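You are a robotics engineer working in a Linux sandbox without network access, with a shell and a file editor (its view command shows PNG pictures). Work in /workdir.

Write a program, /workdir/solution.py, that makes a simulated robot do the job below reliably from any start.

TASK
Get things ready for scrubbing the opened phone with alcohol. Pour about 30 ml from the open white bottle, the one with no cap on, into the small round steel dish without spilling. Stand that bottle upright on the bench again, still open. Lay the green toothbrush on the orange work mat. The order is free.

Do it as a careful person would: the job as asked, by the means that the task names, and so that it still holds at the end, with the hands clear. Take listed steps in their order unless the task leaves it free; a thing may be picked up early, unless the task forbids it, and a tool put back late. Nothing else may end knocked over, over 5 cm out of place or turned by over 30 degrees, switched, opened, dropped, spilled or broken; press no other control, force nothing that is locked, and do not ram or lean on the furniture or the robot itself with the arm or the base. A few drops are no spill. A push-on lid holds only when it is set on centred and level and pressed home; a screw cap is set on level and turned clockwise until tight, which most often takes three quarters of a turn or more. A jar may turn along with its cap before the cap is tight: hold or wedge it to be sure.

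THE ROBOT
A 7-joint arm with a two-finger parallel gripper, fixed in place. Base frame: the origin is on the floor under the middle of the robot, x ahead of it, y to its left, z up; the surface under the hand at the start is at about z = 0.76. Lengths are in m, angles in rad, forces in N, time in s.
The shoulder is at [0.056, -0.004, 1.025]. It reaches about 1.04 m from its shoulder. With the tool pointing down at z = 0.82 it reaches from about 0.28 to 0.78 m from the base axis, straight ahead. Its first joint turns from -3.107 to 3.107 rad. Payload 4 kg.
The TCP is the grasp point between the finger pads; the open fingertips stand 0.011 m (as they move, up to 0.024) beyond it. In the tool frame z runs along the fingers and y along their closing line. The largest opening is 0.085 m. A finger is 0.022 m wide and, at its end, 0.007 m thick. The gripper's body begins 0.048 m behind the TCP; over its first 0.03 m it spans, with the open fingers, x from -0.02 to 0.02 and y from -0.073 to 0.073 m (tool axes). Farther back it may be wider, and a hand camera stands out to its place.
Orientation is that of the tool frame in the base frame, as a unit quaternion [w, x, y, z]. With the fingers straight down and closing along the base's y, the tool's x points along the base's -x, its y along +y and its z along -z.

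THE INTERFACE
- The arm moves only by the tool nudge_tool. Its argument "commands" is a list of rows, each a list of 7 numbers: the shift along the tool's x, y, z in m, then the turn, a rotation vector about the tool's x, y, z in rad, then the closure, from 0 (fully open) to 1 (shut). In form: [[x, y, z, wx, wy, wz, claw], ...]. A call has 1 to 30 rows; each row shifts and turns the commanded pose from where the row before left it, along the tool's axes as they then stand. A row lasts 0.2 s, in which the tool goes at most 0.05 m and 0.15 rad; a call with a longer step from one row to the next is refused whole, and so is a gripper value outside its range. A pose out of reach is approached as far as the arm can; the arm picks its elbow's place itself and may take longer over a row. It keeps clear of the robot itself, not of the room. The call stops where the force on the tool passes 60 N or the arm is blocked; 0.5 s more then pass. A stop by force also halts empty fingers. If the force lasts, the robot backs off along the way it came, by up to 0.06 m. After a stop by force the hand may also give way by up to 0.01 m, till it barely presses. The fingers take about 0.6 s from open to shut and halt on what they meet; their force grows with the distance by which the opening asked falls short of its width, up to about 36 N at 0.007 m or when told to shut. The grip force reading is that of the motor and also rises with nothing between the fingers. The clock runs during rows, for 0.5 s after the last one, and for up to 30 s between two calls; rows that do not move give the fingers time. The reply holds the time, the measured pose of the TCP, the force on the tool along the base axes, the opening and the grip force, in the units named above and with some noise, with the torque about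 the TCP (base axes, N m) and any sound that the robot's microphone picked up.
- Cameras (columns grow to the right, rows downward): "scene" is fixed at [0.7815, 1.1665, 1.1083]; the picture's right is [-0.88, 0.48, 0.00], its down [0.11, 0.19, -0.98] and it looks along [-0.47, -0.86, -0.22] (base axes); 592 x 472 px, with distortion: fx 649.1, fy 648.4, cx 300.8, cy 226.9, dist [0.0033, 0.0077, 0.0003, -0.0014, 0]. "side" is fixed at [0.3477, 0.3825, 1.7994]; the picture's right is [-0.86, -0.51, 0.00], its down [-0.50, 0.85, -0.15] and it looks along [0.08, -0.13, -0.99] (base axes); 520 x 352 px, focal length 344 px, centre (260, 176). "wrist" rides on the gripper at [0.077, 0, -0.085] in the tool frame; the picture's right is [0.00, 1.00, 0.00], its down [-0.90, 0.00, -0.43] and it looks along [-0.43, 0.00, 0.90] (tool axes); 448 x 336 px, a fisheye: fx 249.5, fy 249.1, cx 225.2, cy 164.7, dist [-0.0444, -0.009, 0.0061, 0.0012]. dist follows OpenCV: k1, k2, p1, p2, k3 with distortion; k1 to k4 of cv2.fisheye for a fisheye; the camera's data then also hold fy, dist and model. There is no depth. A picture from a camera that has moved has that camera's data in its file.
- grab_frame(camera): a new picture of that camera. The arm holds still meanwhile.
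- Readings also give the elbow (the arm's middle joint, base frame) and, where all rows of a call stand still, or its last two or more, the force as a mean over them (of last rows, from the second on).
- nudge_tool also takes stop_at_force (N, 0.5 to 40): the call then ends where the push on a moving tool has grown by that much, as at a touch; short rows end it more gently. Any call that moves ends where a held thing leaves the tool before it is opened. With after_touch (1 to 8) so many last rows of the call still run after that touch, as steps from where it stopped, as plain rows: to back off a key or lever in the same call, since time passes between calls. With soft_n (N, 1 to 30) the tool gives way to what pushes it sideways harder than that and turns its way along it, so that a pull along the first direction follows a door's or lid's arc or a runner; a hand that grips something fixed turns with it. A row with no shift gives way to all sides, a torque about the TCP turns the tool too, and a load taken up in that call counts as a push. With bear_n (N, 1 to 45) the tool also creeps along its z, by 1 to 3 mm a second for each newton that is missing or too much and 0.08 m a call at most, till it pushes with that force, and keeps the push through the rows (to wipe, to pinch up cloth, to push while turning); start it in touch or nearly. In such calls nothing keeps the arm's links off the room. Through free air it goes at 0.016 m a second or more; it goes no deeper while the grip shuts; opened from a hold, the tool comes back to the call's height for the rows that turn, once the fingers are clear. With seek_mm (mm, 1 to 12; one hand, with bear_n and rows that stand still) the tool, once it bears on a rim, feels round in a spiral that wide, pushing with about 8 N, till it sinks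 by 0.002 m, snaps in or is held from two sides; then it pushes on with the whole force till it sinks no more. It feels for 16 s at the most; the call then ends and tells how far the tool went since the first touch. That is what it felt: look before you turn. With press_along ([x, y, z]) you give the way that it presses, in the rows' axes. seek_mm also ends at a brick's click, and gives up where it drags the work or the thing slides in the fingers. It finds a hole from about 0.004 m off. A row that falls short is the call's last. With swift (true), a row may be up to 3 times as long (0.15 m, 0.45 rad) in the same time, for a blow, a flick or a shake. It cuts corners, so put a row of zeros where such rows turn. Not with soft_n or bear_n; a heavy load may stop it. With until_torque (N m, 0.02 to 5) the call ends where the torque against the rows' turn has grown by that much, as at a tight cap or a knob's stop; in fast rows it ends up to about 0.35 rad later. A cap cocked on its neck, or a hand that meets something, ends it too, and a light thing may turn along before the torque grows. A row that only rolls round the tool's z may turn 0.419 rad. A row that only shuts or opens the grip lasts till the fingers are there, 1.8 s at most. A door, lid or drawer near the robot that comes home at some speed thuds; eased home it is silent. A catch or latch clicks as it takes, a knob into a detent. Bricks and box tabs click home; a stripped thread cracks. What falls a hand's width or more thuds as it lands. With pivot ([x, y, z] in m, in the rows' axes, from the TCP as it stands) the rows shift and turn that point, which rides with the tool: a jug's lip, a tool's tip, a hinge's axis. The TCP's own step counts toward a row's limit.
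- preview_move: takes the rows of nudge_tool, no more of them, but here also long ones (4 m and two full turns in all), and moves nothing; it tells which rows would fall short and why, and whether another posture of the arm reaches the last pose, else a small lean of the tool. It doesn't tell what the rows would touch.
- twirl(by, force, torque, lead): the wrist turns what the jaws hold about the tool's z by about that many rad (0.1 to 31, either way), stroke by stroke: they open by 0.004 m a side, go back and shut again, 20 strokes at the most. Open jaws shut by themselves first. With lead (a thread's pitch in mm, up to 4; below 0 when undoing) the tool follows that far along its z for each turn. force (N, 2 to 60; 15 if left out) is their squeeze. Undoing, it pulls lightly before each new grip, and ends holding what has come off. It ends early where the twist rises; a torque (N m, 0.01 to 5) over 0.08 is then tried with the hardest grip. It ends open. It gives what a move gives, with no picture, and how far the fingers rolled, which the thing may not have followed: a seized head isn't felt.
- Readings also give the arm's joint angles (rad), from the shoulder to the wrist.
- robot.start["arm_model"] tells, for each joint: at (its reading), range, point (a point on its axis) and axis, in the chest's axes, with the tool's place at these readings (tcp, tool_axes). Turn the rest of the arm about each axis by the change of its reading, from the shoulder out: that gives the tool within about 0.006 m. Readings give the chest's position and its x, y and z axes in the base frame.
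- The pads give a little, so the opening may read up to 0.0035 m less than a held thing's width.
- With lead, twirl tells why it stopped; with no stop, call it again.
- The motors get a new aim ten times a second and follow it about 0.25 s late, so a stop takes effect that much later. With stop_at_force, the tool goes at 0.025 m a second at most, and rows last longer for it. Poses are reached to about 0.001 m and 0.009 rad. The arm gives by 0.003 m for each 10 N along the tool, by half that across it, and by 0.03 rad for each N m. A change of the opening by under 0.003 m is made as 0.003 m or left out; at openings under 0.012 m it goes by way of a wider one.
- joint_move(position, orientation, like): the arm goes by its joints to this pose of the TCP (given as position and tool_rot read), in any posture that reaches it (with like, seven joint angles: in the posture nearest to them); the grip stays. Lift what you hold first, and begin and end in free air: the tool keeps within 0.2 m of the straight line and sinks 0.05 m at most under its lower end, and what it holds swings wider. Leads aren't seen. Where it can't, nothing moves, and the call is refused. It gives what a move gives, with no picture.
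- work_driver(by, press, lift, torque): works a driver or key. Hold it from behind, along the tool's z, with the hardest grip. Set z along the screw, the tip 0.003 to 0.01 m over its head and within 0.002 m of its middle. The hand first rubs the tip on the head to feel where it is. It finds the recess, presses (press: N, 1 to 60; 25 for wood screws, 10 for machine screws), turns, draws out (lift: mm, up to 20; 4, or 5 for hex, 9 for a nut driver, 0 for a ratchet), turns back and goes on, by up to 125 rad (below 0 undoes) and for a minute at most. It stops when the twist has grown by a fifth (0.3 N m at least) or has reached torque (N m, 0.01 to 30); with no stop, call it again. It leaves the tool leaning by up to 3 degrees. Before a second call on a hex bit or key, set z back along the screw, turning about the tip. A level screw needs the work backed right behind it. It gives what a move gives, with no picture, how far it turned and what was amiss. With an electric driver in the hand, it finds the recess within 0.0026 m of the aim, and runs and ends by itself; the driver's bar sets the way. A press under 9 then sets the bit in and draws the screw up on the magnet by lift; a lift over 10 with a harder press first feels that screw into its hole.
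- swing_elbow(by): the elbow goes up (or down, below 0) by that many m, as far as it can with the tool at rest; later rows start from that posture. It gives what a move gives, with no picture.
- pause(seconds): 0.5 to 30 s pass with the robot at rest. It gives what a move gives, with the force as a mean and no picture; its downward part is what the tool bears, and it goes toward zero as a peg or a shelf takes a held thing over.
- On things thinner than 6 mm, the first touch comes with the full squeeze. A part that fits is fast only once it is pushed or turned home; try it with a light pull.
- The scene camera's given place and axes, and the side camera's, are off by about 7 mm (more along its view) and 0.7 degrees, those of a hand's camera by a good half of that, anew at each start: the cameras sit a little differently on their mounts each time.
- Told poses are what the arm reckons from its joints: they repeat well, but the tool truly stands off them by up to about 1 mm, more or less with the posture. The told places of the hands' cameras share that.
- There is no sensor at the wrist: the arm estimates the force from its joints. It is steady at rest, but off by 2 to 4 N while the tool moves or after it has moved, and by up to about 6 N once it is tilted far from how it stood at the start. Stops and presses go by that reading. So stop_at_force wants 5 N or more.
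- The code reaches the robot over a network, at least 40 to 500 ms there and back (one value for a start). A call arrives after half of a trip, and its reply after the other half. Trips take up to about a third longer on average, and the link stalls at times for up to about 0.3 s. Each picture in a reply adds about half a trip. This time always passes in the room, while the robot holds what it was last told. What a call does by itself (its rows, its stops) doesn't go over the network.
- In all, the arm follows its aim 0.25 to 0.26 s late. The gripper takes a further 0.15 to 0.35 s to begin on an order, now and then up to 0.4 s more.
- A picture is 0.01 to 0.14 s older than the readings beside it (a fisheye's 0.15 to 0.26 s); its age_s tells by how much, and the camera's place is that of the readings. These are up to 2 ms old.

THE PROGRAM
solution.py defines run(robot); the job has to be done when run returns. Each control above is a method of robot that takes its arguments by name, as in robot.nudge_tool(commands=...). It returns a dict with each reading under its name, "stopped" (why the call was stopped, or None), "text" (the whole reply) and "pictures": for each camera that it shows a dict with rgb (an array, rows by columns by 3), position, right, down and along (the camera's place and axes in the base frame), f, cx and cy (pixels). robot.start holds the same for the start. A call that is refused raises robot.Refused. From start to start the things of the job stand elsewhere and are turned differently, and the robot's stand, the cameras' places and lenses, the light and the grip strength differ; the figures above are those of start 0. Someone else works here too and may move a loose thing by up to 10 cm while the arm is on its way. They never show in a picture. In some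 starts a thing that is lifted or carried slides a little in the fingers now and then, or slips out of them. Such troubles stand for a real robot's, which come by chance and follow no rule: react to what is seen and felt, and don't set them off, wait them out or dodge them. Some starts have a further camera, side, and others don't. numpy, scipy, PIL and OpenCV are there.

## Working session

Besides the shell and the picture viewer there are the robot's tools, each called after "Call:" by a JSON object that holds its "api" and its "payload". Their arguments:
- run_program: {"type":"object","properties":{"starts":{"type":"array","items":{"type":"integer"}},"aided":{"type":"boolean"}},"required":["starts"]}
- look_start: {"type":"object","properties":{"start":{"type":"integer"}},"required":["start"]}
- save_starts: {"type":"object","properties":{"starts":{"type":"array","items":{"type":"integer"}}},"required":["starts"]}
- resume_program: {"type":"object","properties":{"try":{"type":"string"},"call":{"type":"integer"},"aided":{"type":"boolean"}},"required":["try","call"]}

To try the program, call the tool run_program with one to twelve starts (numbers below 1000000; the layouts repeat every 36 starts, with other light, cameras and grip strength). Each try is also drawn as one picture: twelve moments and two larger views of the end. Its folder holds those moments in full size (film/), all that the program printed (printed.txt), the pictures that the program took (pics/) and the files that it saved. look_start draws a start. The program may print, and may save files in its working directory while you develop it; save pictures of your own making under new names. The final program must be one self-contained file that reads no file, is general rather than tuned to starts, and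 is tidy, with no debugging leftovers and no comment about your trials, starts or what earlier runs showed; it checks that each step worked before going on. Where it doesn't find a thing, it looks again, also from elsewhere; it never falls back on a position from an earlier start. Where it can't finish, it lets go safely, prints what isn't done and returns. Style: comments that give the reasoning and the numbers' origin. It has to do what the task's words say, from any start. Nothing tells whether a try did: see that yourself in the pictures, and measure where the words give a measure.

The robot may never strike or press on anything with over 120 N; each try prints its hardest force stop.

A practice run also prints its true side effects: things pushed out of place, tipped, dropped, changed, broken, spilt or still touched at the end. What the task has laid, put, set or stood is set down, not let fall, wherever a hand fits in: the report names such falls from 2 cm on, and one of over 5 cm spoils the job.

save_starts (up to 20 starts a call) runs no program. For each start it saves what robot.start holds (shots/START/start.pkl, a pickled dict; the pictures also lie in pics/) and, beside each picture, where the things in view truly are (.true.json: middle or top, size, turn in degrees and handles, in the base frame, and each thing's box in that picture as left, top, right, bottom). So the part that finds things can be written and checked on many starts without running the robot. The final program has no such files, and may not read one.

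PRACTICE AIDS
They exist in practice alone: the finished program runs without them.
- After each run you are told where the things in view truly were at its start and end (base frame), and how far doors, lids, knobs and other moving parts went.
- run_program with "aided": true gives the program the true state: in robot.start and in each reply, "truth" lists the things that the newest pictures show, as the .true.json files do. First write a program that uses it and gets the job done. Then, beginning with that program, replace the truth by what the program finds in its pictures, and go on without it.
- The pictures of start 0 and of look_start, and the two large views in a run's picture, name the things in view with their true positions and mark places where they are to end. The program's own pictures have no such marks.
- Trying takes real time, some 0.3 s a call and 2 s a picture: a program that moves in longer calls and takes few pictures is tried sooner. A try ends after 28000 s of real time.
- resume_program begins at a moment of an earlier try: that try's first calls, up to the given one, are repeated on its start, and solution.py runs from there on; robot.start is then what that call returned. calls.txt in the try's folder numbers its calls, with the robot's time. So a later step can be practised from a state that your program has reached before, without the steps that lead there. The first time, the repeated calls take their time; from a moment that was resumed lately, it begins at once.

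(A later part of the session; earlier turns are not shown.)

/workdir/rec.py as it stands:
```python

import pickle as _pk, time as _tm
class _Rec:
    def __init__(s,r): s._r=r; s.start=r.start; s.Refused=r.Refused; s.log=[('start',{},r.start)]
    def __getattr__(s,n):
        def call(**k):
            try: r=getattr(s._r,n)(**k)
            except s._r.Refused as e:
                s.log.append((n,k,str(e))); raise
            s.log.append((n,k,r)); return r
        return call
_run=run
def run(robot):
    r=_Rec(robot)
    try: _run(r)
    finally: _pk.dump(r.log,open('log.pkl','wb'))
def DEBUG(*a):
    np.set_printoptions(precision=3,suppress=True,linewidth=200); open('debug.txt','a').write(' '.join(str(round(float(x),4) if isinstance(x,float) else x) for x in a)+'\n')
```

```bash
cd /workdir && cat src/60_job.py
```

```text
# ---------------------------------------------------------------- the job

# Places to look from, in the bench's frame: right, ahead, z, and the fingers' heading and pitch in degrees. All are
# 0.17 m or more from the fixtures and above all else. Between them they see each spot within reach from two sides.
HOME = (0.17, -0.08, 1.05, 0, 65)
STATIONS = [(0.32, 0.02, 1.0, -15, 55), (0.22, 0.12, 1.0, 55, 50), (0.11, 0.02, 1.0, 15, 60)]
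OTHER_STATIONS = [(0.36, 0.1, 1.0, 25, 50), (0.16, 0.08, 1.0, 5, 45), (0.14, -0.04, 1.0, 30, 50)]
TRIES = 5
# At this height the hand is 0.08 m over the tallest things on the bench.
FREE_Z = 0.978
# The push (N) that counts as a touch: twice what the force reading is off by in motion.
TOUCH = 8
# What passes for "about": a top-up of less than this would be too thin a stream and creep down the neck.
LEEWAY_ML = 5.0


class Job:
    def __init__(self, robot):
        self.arm = Arm(robot)
        self.bench = self.mat = self.room = self.views = self.tops = self.grid = None
        self.hold = self.first_ml = None
        self.poured, self.aim, self.tipped = 0.0, WANTED_ML, False

    # ------------------------------------------------ finding the way about

    def get_bearings(self):
        """Find the mat, and with it the fixtures."""
        arm = self.arm
        pics = arm.robot.start["pictures"]
        for _ in range(TRIES):
            # The side camera, where there is one, looks straight down and places the mat best.
            # The hand camera sharpens that, unless the microscope fills its view.
            self.bench = (find_mat([View(pics.get("side", pics["scene"])), View(pics["wrist"])])
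                          or find_mat([View(pics["scene"])]))
            if self.bench is not None:
                self.room = Room(self.bench, np.zeros((0, 3)))
                return
            # From higher up the hand camera sees more, and the hand hides less.
            arm.move(raised(arm.pose, 0.03), step=0.01, stop_at_force=TOUCH)
            pics = {camera: arm.picture(camera) for camera in pics}
        raise Trouble("the orange mat isn't to be seen")

    def get_clear(self):
        """Take the hand away from the fixtures, among which it may start, feeling for anything unforeseen."""
        arm, barred = self.arm, []
        if self.bench.local(arm.pose[0])[0] > FREE_RIGHT:
            return
        # Nearly shut, the hand is 0.04 m slimmer; but its fingertips then stand out 0.013 m more. So it shuts
        # where the fingers have that much room, or clearly gain some by it.
        slim, wide = (min(hand_gaps(self.bench, *arm.pose, opening)[:4]) for opening in (0.02, OPEN))
        opening = 0.02 if slim > min(0.015, wide + 0.008) else OPEN
        arm.grip(opening)
        for _ in range(2 * TRIES):
            start = arm.pose
            way = way_out(arm.chain, self.bench, start, opening, barred)
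            DEBUG('way', opening, len(way), self.bench.local(start[0]))
            if not arm.run_rows(way, stop_at_force=TOUCH) or self.swing_gap(self.station(*HOME)[1]) > 0.025:
                return
            DEBUG('barred', arm.reading['text'])
            # It touched something or met a limit: go back a step, and keep away from where it was heading.
            reached = np.linalg.norm(stack(way)[0] - arm.pose[0], axis=1).argmin()
            back = [start, *way][reached]
            barred.append(way[reached][0] + 0.5 * (way[reached][0] - back[0]))
            arm.run_rows([back])
        raise Trouble("the hand is hemmed in")

    def station(self, right, ahead, z, heading, pitch):
        """A place to look from, as its pose and the arm's posture there."""
        axes = hand_axes(self.bench.heading + np.radians(heading), np.radians(pitch))
        pose = self.bench.place(right, ahead, z), axes
        return pose, self.arm.chain.posture(*stack([pose]), 0.0)[0][0]

    def swing_gap(self, *postures):
        """The least gap that the arm would leave in going through those postures by its joints, up to 0.03 m."""
        q = np.concatenate([np.linspace(a, b, 12) for a, b in itertools.pairwise([self.arm.joints, *postures])])
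        return min(0.03, clearance(self.arm.chain, self.room, q, hand_spheres(OPEN)).min())

    def travel(self, pose, posture):
        """By the joints to a pose: directly, or by way of home where that leaves more room."""
        home = self.station(*HOME)
        DEBUG('travel', self.swing_gap(home[1], posture), self.swing_gap(posture))
        if self.swing_gap(home[1], posture) > self.swing_gap(posture) + 0.002:
            self.arm.swing(*home)
        self.arm.swing(pose, posture)

    def survey(self, stations):
        """Look over the bench. From each station there are three views 35 mm apart, for the stereo."""
        arm = self.arm
        arm.grip(OPEN)
        self.travel(*self.station(*HOME))
        groups = [[arm.picture("wrist")]]
        for station in stations:
            (place, axes), posture = self.station(*station)
            self.travel((place, axes), posture)
            groups.append([arm.picture("wrist")])
            for side in (axes[:, 1], axes[:, 0]):
                arm.move((place + 0.035 * side, axes))
                groups[-1].append(arm.picture("wrist"))
        pics = [group[0] for group in groups]
        first = self.views is None
        if first:
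            # The grid covers the part of the bench that the views share, at about their resolution.
            shared = Grid(self.bench.place(0.18, 0.13, 0), (0.62, 0.56), 0.00125, self.bench.right)
            arm.mount, misfit = calibrate(pics, shared)
            DEBUG('misfit', misfit)
            # A good fit leaves about 1 mm.
            if misfit > 0.002:
                raise Trouble("the hand camera's views don't agree")
        views = [View(pic, arm.mount) for pic in pics]
        self.mat = find_mat(views)
        if self.mat is None:
            raise Trouble("the orange mat isn't to be seen")
        if first:
            self.bench = self.mat
        self.views = views
        # Things are sought on all of the bench that the arm can reach.
        self.grid = Grid(self.bench.place(0.17, 0.12, 0), (0.76, 0.66), 0.002, self.bench.right)
        triplets = [[View(pic, arm.mount) for pic in group] for group in groups[1:]]
        points = np.concatenate([raised_points(view, others) for view, *others in triplets])
        # The fixtures overhang the bench, so their own points mustn't become columns.
        self.tops = tops_of(points[fixture_distance(self.bench, points) > 0.035])
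        self.room = Room(self.bench, self.tops)

    def attempt(self, step):
        """Run a step till it works; after each failure look over the bench anew, from other places in turn."""
        for count in range(TRIES):
            try:
                if count or self.views is None:
                    self.survey(OTHER_STATIONS if count in (2, 4) else STATIONS)
                step()
                return True
            except Trouble as trouble:
                print(f"Looking again: {trouble}.")
        return False

    # ------------------------------------------------ the pour

    def pour(self):
        arm = self.arm
        bottle, dish = find_bottle(self.views, self.grid), find_dish(self.views, self.grid)
        if bottle is None or dish is None:
            raise Trouble(f"the {'open bottle' if bottle is None else 'dish'} isn't to be seen")
        # The stereo draws things up to 0.01 m too wide. The dish's place is known to 3 mm and needs less
        # margin than the stereo's findings, so its rim is entered 0.01 m low.
        others = self.tops[(np.linalg.norm(flat(self.tops - bottle), axis=1) > BOTTLE_RADIUS + 0.015)
                           & (np.linalg.norm(flat(self.tops - dish), axis=1) > DISH_RADIUS + 0.012)]
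        room = Room(self.bench, np.concatenate([others, dish - 0.01 * UP + DISH_RADIUS * spokes(UP, 24)]))
        plans = [plan_pour(arm.chain, room, bottle, dish, hold) for hold in HOLDS]
        # The flatter hold is only taken where room is short and it gives more.
        tight = plans[0][0] < min(0.012, plans[1][0] - 0.002)
        (score, (heading, way), posture), hold = plans[int(tight)], HOLDS[int(tight)]
        DEBUG('plan', score, np.degrees([heading - self.bench.heading, way[0] - self.bench.heading, hold.pitch]), way[1], posture)
        if score < LEAST_SCORE:
            raise Trouble("there is no room to pour")
        arm.grip(BOTTLE_OPENING)
        self.travel(way_in(bottle, heading)[0], posture)
        # The bottle is looked at again at each stage, since it may have been moved meanwhile.
        bottle = self.standing_mouth(arm.look(), bottle)
        try:
            for stage in (1, 2):
                arm.move(way_in(bottle, heading)[stage], step=0.02)
                bottle = self.standing_mouth(arm.look(), bottle)
            for _ in range(TRIES):
                bottle = self.gauge(bottle, heading)
                if self.poured > WANTED_ML - LEEWAY_ML:
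                    return
                # Half of a shortfall is put down to chance; by the other half a top-up aims beyond the last pour.
                missing = WANTED_ML - self.poured
                aim = self.aim + missing / 2 if self.tipped else WANTED_ML
                top = pour_angle(self.first_ml - aim, missing)
                bottle = self.pour_once(Route(room, hold, bottle, heading, dish, way, top), aim)
            raise Trouble("the dish still hasn't got enough")
        finally:
            arm.grip(BOTTLE_OPENING)
            place, axes = arm.pose
            back = place - 0.07 * axes[:, 2], axes
            arm.run_rows(arm.way([back, raised(back, max(0, FREE_Z - back[0][2]))], 0.02))

    def standing_mouth(self, view, guess):
        found = fit_mouth(view, flat(guess) + (BENCH_Z + BOTTLE_HEIGHT) * UP, UP, 0.008, 0.004)
        if found is None:
            raise Trouble("the bottle isn't standing where it was")
        return found[0]

    def gauge(self, bottle, heading):
        """Look into the standing bottle and bring `poured` up to date. Returns the bottle's place."""
        amounts = []
        for height in PEEK_HEIGHTS:
            self.arm.move(peek_pose(bottle, heading, height), step=0.012)
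            view = self.arm.look()
            bottle = self.standing_mouth(view, bottle)
            level = liquid_level(view, bottle)
            DEBUG('level', bottle[2], level and millilitres(level))
            if level is None:
                continue
            # A glint could pass for the liquid's edge, but not at the same level from two heights.
            alike = [ml for ml in amounts if abs(ml - millilitres(level)) < 2.5]
            amounts.append(millilitres(level))
            if alike:
                now = (alike[0] + amounts[-1]) / 2
                if not self.tipped:
                    self.first_ml = now
                self.poured = self.first_ml - now
                return bottle
        raise Trouble("the liquid's level isn't to be seen")

    def holds_bottle(self):
        """Whether the fingers are on the bottle's straight wall."""
        return abs(self.arm.gap - 2 * BOTTLE_RADIUS) < 0.006

    def see_hold(self, view):
        """Bring `hold` up to date with how the bottle sits in the fingers. Returns whether that could be seen."""
        (place, axes), hold = self.arm.pose, self.hold
        # A bottle slides down, not up: the search covers 8 mm above to 32 mm below its last place.
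        guess = place + axes @ (hold.mouth - 0.012 * hold.up)
        found = self.holds_bottle() and fit_mouth(view, guess, axes @ hold.up, 0.01, 0.02, axes[:, 1])
        if found:
            self.hold = Hold(hold.pitch + found[1], mouth=axes.T @ (found[0] - place))
        DEBUG('held', bool(found), 1000 * self.hold.mouth, round(np.degrees(self.hold.pitch), 1), self.arm.gap)
        return bool(found)

    def sits_as_planned(self, view, planned):
        """The poses follow a small slide. One of over 9 mm or 6 degrees would use up the plan's room."""
        return (self.see_hold(view) and np.linalg.norm(self.hold.mouth - planned.mouth) < 0.009
                and abs(self.hold.pitch - planned.pitch) < np.radians(6))

    def take_bottle(self, bottle, heading, hold):
        self.arm.grip(BOTTLE_OPENING)
        self.arm.move(grasp_pose(bottle, heading, hold), step=0.012)
        self.arm.grip(0)
        self.hold = hold
        if not self.sits_as_planned(self.arm.look(), hold):
            raise Trouble("the fingers didn't close on the bottle as they should")

    def pour_once(self, route, aim):
        """Take the bottle, pour up to `aim` ml in all, and stand it on the bench again. Returns its place."""
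        self.take_bottle(route.bottle, route.heading, route.hold)
        try:
            for stage in range(route.legs + len(route.tilts)):
                self.arm.move(route.poses(self.hold)[stage], step=0.015)
                view = self.arm.look()
                if not self.sits_as_planned(view, route.hold):
                    print("The bottle has slid in the fingers; it is set down and taken anew.")
                    break
            else:
                self.tip(route, fit_dish(view, route.dish), aim)
        finally:
            bottle = self.put_back(route, stage)
        return bottle

    def tip(self, route, dish, aim):
        if dish is None:
            raise Trouble("the dish isn't where it was")
        self.aim, self.tipped = aim, True
        DEBUG('top', route.top)
        # A slow start or end lets the liquid creep down the neck and drip beside the dish. So the last 20
        # degrees take a second each way, and 2.4 s at the top let the flow die down.
        tilts = np.radians(route.top - np.array([20, 20, 16, 12, 8, 4] + [0] * 13 + [4.5, 9, 13.5, 18]))
        self.arm.run_rows([pour_pose(dish, self.hold, route.way, tilt) for tilt in tilts])

    def put_back(self, route, stage):
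        """Carry the bottle back from that stage of the route, stand it where it was and let go. Returns its place."""
        arm, bottle = self.arm, route.bottle
        # Once it has slid through to its shoulder it can't be carried, and is only brought upright.
        while stage > (0 if self.holds_bottle() else route.legs):
            self.renew_grip(route)
            # Taking up this stage's pose anew lifts the foot clear, should it have sunk.
            poses = route.poses(self.hold)
            arm.run_rows(arm.way([poses[stage], poses[stage - 1]], 0.015))
            self.see_hold(arm.look())
            stage -= 1
        if not self.holds_bottle():
            raise Trouble("the bottle has slipped out of the grip")
        if not self.set_down(bottle, route.heading):
            # Something has been put in its place. The way by which the hand came is free.
            bottle = bottle - 0.08 * hand_axes(route.heading, 0)[:, 2]
            arm.run_rows(arm.way([raised(grasp_pose(place, route.heading, self.hold), CARRY_HEIGHT)
                                  for place in (route.bottle, bottle)], 0.01))
            self.set_down(bottle, route.heading)
        arm.grip(BOTTLE_OPENING)
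        return bottle

    def renew_grip(self, route):
        """A bottle that has slid down to the bench is held by the top of its wall only. If it stands there, within
        the 4 mm and 4 degrees that thin clutter makes, take it lower down, where the hand has 8 mm to spare."""
        arm, (place, axes) = self.arm, self.arm.pose
        mouth, heading = place + axes @ self.hold.mouth, np.arctan2(axes[1, 2], axes[0, 2])
        if mouth[2] < BENCH_Z + BOTTLE_HEIGHT + 0.004 and (axes @ self.hold.up)[2] > np.cos(np.radians(4)):
            q, _ = arm.chain.follow(arm.joints[None], *stack([grasp_pose(mouth, heading, route.hold)]), 4)
            DEBUG('renew', mouth[2], clearance(arm.chain, route.room, q, hand_spheres(BOTTLE_OPENING))[0])
            if clearance(arm.chain, route.room, q, hand_spheres(BOTTLE_OPENING))[0] > 0.008:
                self.take_bottle(mouth, heading, route.hold)

    def set_down(self, bottle, heading):
        """Lower the bottle by touch. Returns False if it is then seen to rest on something over 6 mm high."""
        arm = self.arm
        # The aim is 5 mm too low: 3 mm for the arm's give under such a push, and 2 mm for the measured hold.
        arm.run_rows(arm.way([raised(grasp_pose(bottle, heading, self.hold), -0.005)], 0.0015), stop_at_force=TOUCH)
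        DEBUG('down', bool(arm.reading['stopped']), 1000 * (arm.pose[0] - grasp_pose(bottle, heading, self.hold)[0]), arm.reading['contact_force'])
        return not self.see_hold(arm.look()) or arm.pose[0][2] < grasp_pose(bottle, heading, self.hold)[0][2] + 0.006

    # ------------------------------------------------ the brush

    def lay_brush(self):
        arm = self.arm
        brush = find_brush(self.views, self.grid)
        if brush is None:
            raise Trouble("the toothbrush isn't to be seen")
        if lies_on_mat(self.views, self.mat, *brush):
            return
        strip = free_strip(self.views, self.mat)
        # The brush's own stereo points reach up to 0.025 m.
        room = Room(self.bench, self.tops[self.tops[:, 2] > BENCH_Z + 0.03])
        score, grip, posture = plan_brush(arm.chain, room, self.views, self.mat, brush, strip)
        DEBUG('brush', score, grip, posture)
        if score < LEAST_SCORE:
            raise Trouble("there is no room to take the toothbrush")
        arm.grip(OPEN)
        self.travel(raised(brush_poses(self.mat, brush, strip, grip)[0], HOVER), posture)
        middle, along = self.brush_below(arm.look(), brush[0])
        along = along * np.sign(along @ brush[1])
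        # The plan holds for small corrections only.
        if np.linalg.norm(middle - brush[0]) > 0.012 or along @ brush[1] < np.cos(0.15):
            raise Trouble("the toothbrush has been moved")
        take, leave = brush_poses(self.mat, (middle, along), strip, grip)
        try:
            arm.move(raised(take, 0.03), step=0.02)
            view = arm.look()
            handle = take[0] + (BRUSH_OUTLINE - TIP_REACH) * UP + np.outer(np.linspace(-0.015, 0.03, 10), take[1][:, 0])
            if view.sample(handle, is_green(view.rgb).astype(np.float32))[0].mean() < 0.6:
                raise Trouble("the toothbrush isn't between the fingers")
            arm.grip(BRUSH_OPENING)
            arm.move(take, step=0.004, stop_at_force=TOUCH)
            arm.grip(0)
            for pose in (raised(take, BRUSH_LIFT), raised(leave, BRUSH_LIFT)):
                self.check_brush_held()
                arm.move(pose, step=0.01)
                DEBUG('gap', arm.gap)
            self.check_brush_held()
            # If the brush has slid down in the fingers, it touches early and is let go there.
            arm.run_rows(arm.way([leave], 0.004), stop_at_force=TOUCH)
            DEBUG('laid', arm.reading['stopped'], arm.pose[0] - leave[0])
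        finally:
            arm.grip(BRUSH_OPENING)
            arm.run_rows(arm.way([raised(arm.pose, take[0][2] + HOVER - arm.pose[0][2])], 0.02))
            arm.grip(OPEN)
        view = arm.look()
        if not lies_on_mat([view], self.mat, *self.brush_below(view, strip[0])):
            raise Trouble("the toothbrush isn't fully on the mat")

    def check_brush_held(self):
        # The handle is 0.011 m wide in the fingers; empty, they close to under 0.002 m.
        if not 0.003 < self.arm.gap < 0.022:
            raise Trouble("the toothbrush isn't in the fingers")

    @staticmethod
    def brush_below(view, place):
        brush = find_brush([view], Grid(place, (0.3, 0.3), 0.0015))
        if brush is None:
            raise Trouble("the toothbrush isn't under the hand")
        return brush


def run(robot):
    job = Job(robot)
    try:
        job.get_bearings()
        job.get_clear()
    except Trouble as trouble:
        print(f"Not done: the pour and the toothbrush, since {trouble}.")
        return
    if not job.attempt(job.pour):
        print(f"Not done: the pour ({job.poured:.0f} ml measured so far); the bottle may not be standing either.")
    elif job.poured > WANTED_ML + LEEWAY_ML:
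        print(f"Not done as asked: {job.poured:.0f} ml went into the dish. The bottle stands on the bench again.")
    else:
        print(f"Poured {job.poured:.0f} ml into the dish; the bottle stands on the bench again.")
    if job.attempt(job.lay_brush):
        print("The toothbrush lies on the mat.")
    else:
        print("Not done: the toothbrush isn't on the mat.")
```

```bash
cd /workdir && ls; ls runs 2>/dev/null | tail -20; d=$(ls -d */032_start2033 2>/dev/null | head -1); echo $d; cat $d/printed.txt; cat $d/calls.txt | cut -c1-160
```

```text
boxes.txt
build.sh
cfg.py
common.py
dev.py
edit.py
fault.py
fault2.py
fixed.pkl
materr.pkl
mic.pkl
mounts.pkl
mounts9.pkl
pics
rec.py
rim.pkl
runs
shots
solution.py
src
src_v1
src_v2
src_v3
src_v4
start0
strip.pkl
t_amt.py
t_axis.py
t_bay.py
t_box.py
t_br.py
t_cal.py
t_cal2.py
t_cal3.py
t_col.py
t_det.py
t_det2.py
t_det3.py
t_diag.py
t_dish.py
t_fd.py
t_gap.py
t_geo.py
t_held.py
t_ik.py
t_k.py
t_l2.py
t_lay.py
t_lev.py
t_lev2.py
t_lev3.py
t_light.py
t_list.py
t_marg.py
t_mat.py
t_mat2.py
t_mat3.py
t_mat4.py
t_mic.py
t_mic2.py
t_mont.py
t_moved.py
t_n.py
t_out.py
t_out2.py
t_pics.py
t_plan.py
t_plan2.py
t_plan3.py
t_pole.py
t_pour.py
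t_rim.py
t_ring.py
t_ring2.py
t_s60.py
t_sh.py
t_sh2.py
t_st.py
t_strip.py
t_tilt.py
t_v.py
t_v2.py
t_w.py
tops.pkl
v
x1.py
x2.py
x3.py
x4.py
x5.py
xlib.py
029_start2017
030_start2012
030_start2013
030_start2019
031_start2020
031_start2021
031_start2022
031_start2023
031_start2024
031_start2025
031_start2026
031_start2027
032_start2028
032_start2029
032_start2030
032_start2031
032_start2032
032_start2033
032_start2034
032_start2035
runs/032_start2033
Not done as asked: 37 ml went into the dish. The bottle stands on the bench again.
The toothbrush lies on the mat.
1 1.2 s nudge_tool
2 9.1 s nudge_tool
3 10.4 s nudge_tool
4 18.0 s joint_move
5 19.1 s pause
6 19.2 s grab_frame
7 21.0 s joint_move
8 22.1 s pause
9 22.1 s grab_frame
10 23.2 s nudge_tool
11 24.4 s pause
12 24.5 s grab_frame
13 25.7 s nudge_tool
14 26.8 s pause
15 26.9 s grab_frame
16 31.8 s joint_move
17 32.9 s pause
18 33.0 s grab_frame
19 34.0 s nudge_tool
20 35.1 s pause
21 35.2 s grab_frame
22 36.2 s nudge_tool
23 37.3 s pause
24 37.4 s grab_frame
25 41.0 s joint_move
26 42.1 s pause
27 42.2 s grab_frame
28 43.3 s nudge_tool
29 44.4 s pause
30 44.4 s grab_frame
31 45.5 s nudge_tool
32 46.5 s pause
33 46.6 s grab_frame
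34 57.0 s nudge_tool
35 62.3 s joint_move
36 63.4 s pause
37 63.5 s grab_frame
38 64.9 s nudge_tool
39 66.0 s pause
40 66.2 s grab_frame
41 67.2 s nudge_tool
42 68.3 s pause
43 68.4 s grab_frame
44 70.4 s nudge_tool
45 71.5 s pause
46 71.6 s grab_frame
47 72.5 s nudge_tool
48 73.6 s pause
49 73.6 s grab_frame
50 75.0 s nudge_tool
51 76.7 s nudge_tool
52 77.7 s pause
53 77.8 s grab_frame
54 79.0 s nudge_tool
55 80.1 s pause
56 80.2 s grab_frame
57 81.5 s nudge_tool
58 82.6 s pause
59 82.7 s grab_frame
60 84.0 s nudge_tool
61 85.1 s pause
62 85.2 s grab_frame
63 86.5 s nudge_tool
64 87.6 s pause
65 87.7 s grab_frame
66 89.0 s nudge_tool
67 90.2 s pause
68 90.2 s grab_frame
69 92.5 s nudge_tool
70 93.6 s pause
71 93.7 s grab_frame
72 96.0 s nudge_tool
73 97.1 s pause
74 97.2 s grab_frame
75 99.5 s nudge_tool
76 100.5 s pause
77 100.6 s grab_frame
78 105.9 s nudge_tool
79 108.3 s nudge_tool
80 109.4 s pause
81 109.5 s grab_frame
82 112.0 s nudge_tool
83 113.1 s pause
84 113.1 s grab_frame
85 115.6 s nudge_tool
86 116.7 s pause
87 116.8 s grab_frame
88 118.3 s nudge_tool
89 119.4 s pause
90 119.4 s grab_frame
91 120.9 s nudge_tool
92 122.2 s pause
93 122.3 s grab_frame
94 123.8 s nudge_tool
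95 124.9 s pause
96 125.0 s grab_frame
97 126.5 s nudge_tool
98 127.6 s pause
99 127.7 s grab_frame
100 132.0 s nudge_tool
101 133.1 s pause
102 133.1 s grab_frame
103 134.8 s nudge_tool
104 136.0 s nudge_tool
105 137.1 s pause
106 137.2 s grab_frame
107 138.3 s nudge_tool
108 139.4 s pause
109 139.4 s grab_frame
110 141.9 s nudge_tool
111 143.8 s nudge_tool
112 149.4 s joint_move
113 152.7 s joint_move
114 153.8 s pause
115 153.9 s grab_frame
116 156.0 s nudge_tool
117 157.1 s pause
118 157.2 s grab_frame
119 158.6 s nudge_tool
120 160.8 s nudge_tool
121 162.0 s nudge_tool
122 163.0 s nudge_tool
123 165.6 s nudge_tool
124 167.2 s nudge_tool
125 168.4 s nudge_tool
126 170.6 s nudge_tool
127 172.2 s nudge_tool
128 173.3 s pause
129 173.4 s grab_frame
```

```bash
cd /workdir && cat build.sh && ./build.sh final && python - <<'E'
import ast,re
s=open('solution.py').read()
ast.parse(s)
print(len(s.splitlines()),'lines; longest',max(map(len,s.splitlines())))
for i,l in enumerate(s.splitlines(),1):
    if re.search(r'DEBUG|debug|open\(|pickle|truth|trial|\bstarts?\b|\bruns?\b|\btries\b|earlier|TODO',l): print(i,l)
E
```

```text
#!/bin/bash
# build.sh dev|final
cd /workdir
python - "$1" <<'P'
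import sys,glob
parts=[open(f).read().strip('\n') for f in sorted(glob.glob('src/*.py'))]
s='\n\n\n'.join(parts)+'\n'
if sys.argv[1]=='dev': s+=open('rec.py').read()
else: s=''.join(l for l in s.splitlines(True) if 'DEBUG' not in l)
open('solution.py','w').write(s)
P
1415 lines; longest 120
264     """The work mat's frame: `right` runs along its long side and `ahead` along its short one, both as seen from
450     # The search runs along the line of sight in long steps, since distance only changes the rim's size.
479         def misses(trial):
480             centre, normal = trial[:3], turn(np.multiply(hinge, trial[3])) @ axis
586 def between(start, end, count):
588     spin = Rot.from_matrix(end[1] @ np.swapaxes(start[1], -1, -2)).as_rotvec()
589     return [(start[0] + (end[0] - start[0]) * k, turn(spin * k) @ start[1]) for k in np.arange(1, count + 1) / count]
595     def __init__(self, start):
596         model = start["arm_model"]
597         chest, origin = np.array(start["chest axes"]).T, np.array(start["chest position"])
663         self.chain = Chain(robot.start)
664         self.reading = robot.start
706         rows, start = [], self.pose
708             angle = Rot.from_matrix(start[1].T @ end[1]).magnitude()
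709             rows += between(start, end, int(max(np.linalg.norm(end[0] - start[0]), angle / 4) / step) + 1)
710             start = end
812     """Poses through which the hand, without turning, gets from wherever it starts to the free space right of the
813     fixtures: the cheapest way on a lattice of 0.015 m that never leads down from the start or to a barred place."""
880 # With the tool pitched so and at these heights on the bottle's axis, the hand camera's line of sight runs down
938     # The lip starts beside the dish and is over it from 26 degrees on. It ends 5 mm short of the centre, as
961         start = raised(grasp_pose(self.bottle, self.heading, hold), CARRY_HEIGHT)
963         return [start, *between(start, upright, self.legs), *tilted]
1076         pics = arm.robot.start["pictures"]
1091         """Take the hand away from the fixtures, among which it may start, feeling for anything unforeseen."""
1101             start = arm.pose
1102             way = way_out(arm.chain, self.bench, start, opening, barred)
1107             back = [start, *way][reached]
1295         # A slow start or end lets the liquid creep down the neck and drip beside the dish. So the last 20
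1398 def run(robot):
```

```bash
cd /workdir && cat src/00_head.py src/10_camera.py src/20_things.py
```

```text
"""Pour 30 ml from the open bottle into the steel dish, stand the bottle up again, and lay the toothbrush on the mat.

The hand camera first looks over the bench from several places. These views correct the camera's error on its mount,
locate the things, and map by stereo what stands in the way. The grasps and the pour are then chosen among many
headings for the room that they leave. The amount is measured: the camera looks down the bottle's neck at the liquid's
level before and after the pour, the tilt is worked out from the first reading, and a shortfall is topped up.
Each step is checked, and after a failure the bench is looked over anew.

Lengths are in m and, unless said otherwise, in the base frame. A pose is (place, matrix of the tool's axes).
"""
import itertools

import cv2
import numpy as np
from scipy import ndimage
from scipy.optimize import least_squares
from scipy.spatial import cKDTree
from scipy.spatial.transform import Rotation as Rot

WANTED_ML = 30.0
UP = np.array([0.0, 0.0, 1.0])
BENCH_Z = 0.76

# The things' outer sizes.
MAT_SIZE, MAT_Z = (0.257, 0.207), BENCH_Z + 0.002
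BOTTLE_HEIGHT, BOTTLE_RADIUS = 0.115, 0.027
DISH_RADIUS, DISH_HEIGHT = 0.0335, 0.023
BRUSH_LENGTH = 0.185
# The bottle's build, measured in close views; its wall is as thick as its rim is wide.
NECK_RADIUS, NECK_LENGTH, SHOULDER_HEIGHT, WALL = 0.0135, 0.015, 0.078, 0.0016
# The height at which the lying brush is widest, which is where the cameras see its outline.
BRUSH_OUTLINE = 0.007


class Trouble(Exception):
    """A step that can't be done or didn't work."""


def unit(v):
    return v / np.linalg.norm(v, axis=-1, keepdims=True)


def flat(v):
    return np.asarray(v) * [1.0, 1.0, 0.0]


def turn(rotvec):
    return Rot.from_rotvec(rotvec).as_matrix()


def vertex(three):
    """Offset of the peak of the parabola through three samples from the middle one."""
    bend = three[0] - 2 * three[1] + three[2]
    return float(np.clip(0.5 * (three[0] - three[2]) / bend, -1, 1)) if bend < 0 else 0.0
# ---------------------------------------------------------------- cameras

class View:
    """A picture with its camera. `mount` is the camera's error on its mount:
    a shift (m) and a turn (rad), both along the camera's own axes."""

    def __init__(self, pic, mount=None):
        self.pic = pic
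        self.rgb = np.asarray(pic["rgb"])
        mount = np.zeros(6) if mount is None else mount
        axes = Rot.from_matrix(np.array([pic["right"], pic["down"], pic["along"]], float).T).as_matrix()
        self.at = np.asarray(pic["position"], float) + axes @ mount[:3]
        self.axes = axes @ turn(mount[3:])
        self.focal = np.array([pic["f"], pic.get("fy", pic["f"])])
        self.centre = np.array([pic["cx"], pic["cy"]])
        self.fisheye = pic.get("model") == "fisheye"
        self.dist = np.asarray(pic.get("dist", np.zeros(5)), float)

    def _bend(self, angle):
        k, a2 = self.dist, angle * angle
        return 1 + a2 * (k[0] + a2 * (k[1] + a2 * (k[2] + a2 * k[3])))

    def project(self, points):
        """Pixels of points. Those beyond the picture's corners (1.15 rad off the fisheye's axis, 1 rad off the
        others') are put far outside it, since the lens's polynomial would fold them back in."""
        x, y, z = np.moveaxis((points - self.at) @ self.axes, -1, 0)
        r = np.hypot(x, y) + 1e-9
        angle = np.arctan2(r, z)
        if self.fisheye:
            scale = np.where(angle < 1.15, angle * self._bend(angle), 50.0) / r
        else:
            # The fixed cameras' tangential terms are worth under a pixel and are left out.
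            t2 = np.tan(np.minimum(angle, 1.0)) ** 2
            scale = np.where(angle < 1.0, np.sqrt(t2) * (1 + t2 * (self.dist[0] + t2 * self.dist[1])), 50.0) / r
        return np.stack([x * scale, y * scale], -1) * self.focal + self.centre

    def rays(self, pixels):
        """Unit directions in the base frame of the hand camera's pixels."""
        xy = (pixels - self.centre) / self.focal
        bent = np.linalg.norm(xy, axis=-1) + 1e-9
        angle = bent
        for _ in range(6):
            angle = bent / self._bend(angle)
        return np.concatenate([xy * (np.sin(angle) / bent)[..., None], np.cos(angle)[..., None]], -1) @ self.axes.T

    def on_plane(self, pixels, z):
        rays = self.rays(pixels)
        return self.at + rays * ((z - self.at[2]) / rays[..., 2])[..., None]

    def shows(self, pixels, fingers=0.55):
        """Whether pixels lie in the picture and, for the hand camera, clear of the dark corners and of the
        open gripper, which begins at that share of the picture's height but for the gap between its fingers."""
        h, w = self.rgb.shape[:2]
        x, y = pixels[..., 0], pixels[..., 1]
        inside = (x > 1) & (y > 1) & (x < w - 2) & (y < h - 2)
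        if self.fisheye:
            inside &= (y < fingers * h) | ((np.abs(x - w / 2) < 0.12 * w) & (y < 0.85 * h))
            inside &= np.linalg.norm(pixels - self.centre, axis=-1) < 250
        return inside

    def sample(self, points, image=None):
        """The picture's values at points, and where they are valid."""
        pixels = self.project(points)
        return pick(self.rgb if image is None else image, pixels), self.shows(pixels)


def pick(image, pixels):
    """Bilinear values of an image at any array of pixels."""
    listed = pixels.reshape(-1, 2).astype(np.float32)
    # remap wants a table with fewer than 32767 rows and columns.
    table = np.concatenate([listed, np.zeros((-len(listed) % 1024, 2), np.float32)]).reshape(-1, 1024, 2)
    values = cv2.remap(image, table, None, cv2.INTER_LINEAR, borderMode=cv2.BORDER_REPLICATE)
    return values.reshape(-1, *image.shape[2:])[:len(listed)].reshape(*pixels.shape[:-1], *image.shape[2:])


class Grid:
    """A level raster over the bench: columns along `right`, rows across it."""

    def __init__(self, centre, size, step, right=(1.0, 0.0, 0.0)):
        self.step = step
        self.right = np.asarray(right, float)
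        self.ahead = np.cross(UP, self.right)
        self.corner = flat(centre) - size[0] / 2 * self.right - size[1] / 2 * self.ahead
        self.shape = (int(size[1] / step), int(size[0] / step))

    def place(self, col, row, z=BENCH_Z):
        col, row = np.asarray(col, float)[..., None], np.asarray(row, float)[..., None]
        return self.corner + self.step * (col * self.right + row * self.ahead) + np.asarray(z)[..., None] * UP

    def cell(self, points):
        offset = (points - self.corner) / self.step
        return np.stack([offset @ self.right, offset @ self.ahead], -1)

    def points(self, z=BENCH_Z):
        rows, cols = np.indices(self.shape)
        return self.place(cols, rows, z)


def shared_marks(first, second, grid, reach):
    """Pixels in each of two views of the same marks on the bench. Both views are laid flat on the grid, and patches
    of 25 cells (31 mm, a few stains of the wood) round the first one's corners are sought within `reach` cells."""
    half = 12
    wide = half + reach
    images, both = [], np.zeros(grid.shape, np.uint8)
    both[wide:-wide, wide:-wide] = 1
    for view in (first, second):
        image, valid = view.sample(grid.points(), view.rgb.astype(np.float32).mean(2))
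        images.append(np.log(cv2.GaussianBlur(image, (0, 0), 0.9) + 12))
        both &= cv2.erode(valid.astype(np.uint8), np.ones((2 * half + 7,) * 2), borderValue=0)
    corners = cv2.goodFeaturesToTrack(images[0], 120, 0.002, 12, mask=both, blockSize=9)
    found = []
    for x, y in [] if corners is None else corners[:, 0].astype(int):
        match = cv2.matchTemplate(images[1][y - wide:y + wide + 1, x - wide:x + wide + 1],
                                  images[0][y - half:y + half + 1, x - half:x + half + 1], cv2.TM_CCOEFF_NORMED)
        _, best, _, (mx, my) = cv2.minMaxLoc(match)
        if best > 0.75 and 0 < mx < 2 * reach and 0 < my < 2 * reach:
            found.append([x, y, x - reach + mx + vertex(match[my, mx - 1:mx + 2]),
                          y - reach + my + vertex(match[my - 1:my + 2, mx])])
    cells = np.reshape(found, (-1, 4)).T
    return first.project(grid.place(*cells[:2])), second.project(grid.place(*cells[2:]))


def calibrate(pics, grid):
    """The hand camera's mount error: the one that makes the bench's marks fall on the same
    spots from all views. Returns it with the marks' median disagreement."""
    def gaps(mount, pairs):
        views = [View(pic, mount) for pic in pics]
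        # Many of the marks lie on the mat and on thin parts, so they are taken to be at the mat's height.
        return np.concatenate([(views[i].on_plane(a, MAT_Z) - views[j].on_plane(b, MAT_Z))[:, :2].ravel()
                               for i, j, a, b in pairs])

    mount = np.zeros(6)
    # The first round searches 20 cells (25 mm, three times the mount's usual error), the second refines.
    for reach in (20, 5):
        pairs = [(i, j, *shared_marks(View(pics[i], mount), View(pics[j], mount), grid, reach))
                 for i, j in itertools.combinations(range(len(pics)), 2)]
        if sum(len(pair[2]) for pair in pairs) < 50:
            return mount, np.inf
        # Marks on things that stand proud of the bench are outliers, hence the robust loss.
        for scale in (0.002, 0.0005):
            mount = least_squares(gaps, mount, loss="cauchy", f_scale=scale, x_scale=0.005, args=(pairs,)).x
    return mount, np.median(np.abs(gaps(mount, pairs)))
# ---------------------------------------------------------------- flat things

def tints(rgb):
    """log(red/green), log(green/blue) and log(green). The first two don't depend on the light's strength,
    and are freed of the camera's colour cast by making the bench's light wood read (0.21, 0.32)."""
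    logs = np.log(cv2.GaussianBlur(rgb.astype(np.float32), (0, 0), 0.7) + 8)
    red, yellow, light = logs[..., 0] - logs[..., 1], logs[..., 1] - logs[..., 2], logs[..., 1]
    wood = (np.abs(red - 0.21) < 0.15) & (np.abs(yellow - 0.33) < 0.15)
    if wood.mean() > 0.03:
        wood &= light > np.median(light[wood])
        red, yellow = red - np.median(red[wood]) + 0.21, yellow - np.median(yellow[wood]) + 0.32
    return red, yellow, light


def orangeness(rgb):
    """1 on the mat, -1 on wood, 0 on all else. The mat reads (0.47, 0.29) in the two tints."""
    red, yellow, light = tints(rgb)
    # Dark brown furniture has the mat's tints, but under half of its brightness.
    warm = (red > 0.05) & (red < 0.95) & (yellow > 0.12) & (light > np.median(light) - 0.7)
    return np.clip((red - 0.5 * yellow - 0.18) / 0.04, -1, 1) * warm


def is_bare(rgb):
    """Mat or wood with nothing on it. This holds also where glare saturates the red and the mat reads as wood."""
    return orangeness(rgb) != 0


def is_green(rgb):
    """The brush's handle: far less red than green, and no more blue than green, unlike cloths and picks."""
    red, yellow, _ = tints(rgb)
    return (red < -0.3) & (yellow > -0.02)


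def evidence(views, grid, z, weigh):
    """Mean over the views of a per-pixel weight, laid onto the plane z; 0 where no view sees it."""
    total, count = np.zeros(grid.shape, np.float32), np.zeros(grid.shape, np.float32)
    points = grid.points(z)
    for view in views:
        values, valid = view.sample(points, weigh(view.rgb).astype(np.float32))
        total += values * valid
        count += valid
    return total / np.maximum(count, 1)


def best_box(weights, grid, size, border, angles):
    """The box of that size whose mean weight most exceeds that of a border round it:
    (the excess, its centre, the direction of its first side)."""
    side = int(np.hypot(*grid.shape))
    inner, outer = (tuple(int(round((s + more) / grid.step)) | 1 for s in size) for more in (0, 2 * border))
    part = np.prod(inner) / np.prod(outer)
    best = (-np.inf,)
    for angle in angles:
        c, s = np.cos(angle), np.sin(angle)
        back = np.array([[c, -s], [s, c]])
        back = np.c_[back, np.array(grid.shape[::-1]) / 2 - back @ [side / 2, side / 2]]
        turned = cv2.warpAffine(weights, back, (side, side), flags=cv2.INTER_LINEAR | cv2.WARP_INVERSE_MAP)
        _, excess, _, spot = cv2.minMaxLoc((cv2.blur(turned, inner) - cv2.blur(turned, outer)) / (1 - part))
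        if excess > best[0]:
            best = excess, grid.place(*(back @ [*spot, 1])), c * grid.right + s * grid.ahead
    return best


class Mat:
    """The work mat's frame: `right` runs along its long side and `ahead` along its short one, both as seen from
    the robot. The mat as first found also serves as the bench's frame."""

    def __init__(self, centre, along):
        self.centre = flat(centre)
        self.right = along * np.sign(np.cross(UP, along) @ self.centre)
        self.ahead = np.cross(UP, self.right)
        self.heading = np.arctan2(self.ahead[1], self.ahead[0])

    def place(self, right, ahead, z):
        return self.centre + right * self.right + ahead * self.ahead + z * UP

    def local(self, points):
        return (points - self.centre) @ np.array([self.right, self.ahead, UP]).T

    def bears(self, points):
        return bool(np.all(np.abs(self.local(points)[..., :2]) < np.array(MAT_SIZE) / 2))


def find_mat(views):
    """The box of the mat's size that has orange inside and wood round it, or None."""
    grid = Grid(np.zeros(3), (1.9, 1.9), 0.01)
    orange = evidence(views, grid, BENCH_Z, orangeness)
    _, centre, _ = best_box(orange, grid, MAT_SIZE, 0.04, np.radians(range(0, 180, 10)))
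    grid = Grid(centre, (0.46, 0.46), 0.003)
    # A long side of the mat faces whoever works at it. That settles which is which where part of it is hidden.
    angles = np.arctan2(centre[1], centre[0]) + np.radians(range(45, 135))
    contrast, centre, along = best_box(evidence(views, grid, BENCH_Z, orangeness), grid, MAT_SIZE, 0.018, angles)
    # A bare mat would score 2; the phone, its boards and things in the line of sight take up to half of that.
    return Mat(centre, along) if contrast > 0.6 else None


def find_brush(views, grid):
    """Middle and direction of the toothbrush, or None: the only green thing of its length."""
    green = evidence(views, grid, BENCH_Z + BRUSH_OUTLINE, is_green)
    contrast, centre, along = best_box(green, grid, (BRUSH_LENGTH - 0.02, 0.008), 0.012, np.radians(range(0, 180, 3)))
    # The whole brush scores 0.75; the syringe's plunger, a quarter as long, can't get near half of that.
    if contrast < 0.4:
        return None
    offsets = flat(grid.points()[green > 0.3] - centre)
    offsets = offsets[np.abs(offsets @ np.cross(UP, along)) < 0.012]
    offsets = offsets[np.abs(offsets @ along) < BRUSH_LENGTH / 2 + 0.025]
    along = np.linalg.svd(offsets - offsets.mean(0), full_matrices=False)[2][0]
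    across = np.cross(UP, along)
    ends = np.percentile(offsets @ along, [0.5, 99.5])
    return flat(centre) + ends.mean() * along + np.mean(offsets @ across) * across, along


def free_strip(views, mat):
    """Middle and direction of the strip of the mat that is farthest from its edges and from the parts on it."""
    grid = Grid(mat.centre, MAT_SIZE, 0.002, mat.right)
    # The brush itself is no obstacle, should part of it lie on the mat already.
    own = ndimage.binary_dilation(evidence(views, grid, MAT_Z, is_green) > 0.2, iterations=4)
    free = ndimage.median_filter((evidence(views, grid, MAT_Z, is_bare) > 0.6) | own, 3)
    room = (ndimage.distance_transform_edt(np.pad(free, 1))[1:-1, 1:-1] * grid.step).astype(np.float32)
    # 0.025 m is all the room that the opened fingers take.
    room = np.minimum(np.pad(room, 1), 0.025)
    # Only over the mat's right half has the upright hand room beside the microscope.
    middles = grid.points(0.0)[:, grid.shape[1] // 2 + 10:].reshape(-1, 3)
    best = (-np.inf,)
    for angle in np.radians(range(0, 180, 5)):
        along = np.cos(angle) * mat.right + np.sin(angle) * mat.ahead
        lines = middles[:, None] + np.outer(np.linspace(-0.5, 0.5, 25), BRUSH_LENGTH * along)
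        gaps = pick(room, 1 + grid.cell(lines))
        scores = gaps.min(1) + gaps.mean(1)
        if scores.max() > best[0]:
            best = scores.max(), middles[scores.argmax()], along
    return best[1:]


def lies_on_mat(views, mat, middle, along):
    """Whether the brush is within the mat's outline, but for the 5 mm to which both are seen. The surface beside it
    has to be bare all along, unlike on the phone, and mostly orange, unlike where the mat has been taken away."""
    line = middle + np.outer(np.linspace(-1, 1, 15), (BRUSH_LENGTH / 2 - 0.005) * along)
    beside = line + MAT_Z * UP + np.multiply.outer([-0.012, 0.012], np.cross(UP, along))[:, None]

    def share(weigh):
        samples = [view.sample(beside, weigh(view.rgb).astype(np.float32)) for view in views]
        return np.any([(values > 0.4) & valid for values, valid in samples], (0, 1)).mean()

    return mat.bears(line) and share(is_bare) > 0.8 and share(orangeness) > 0.4
```

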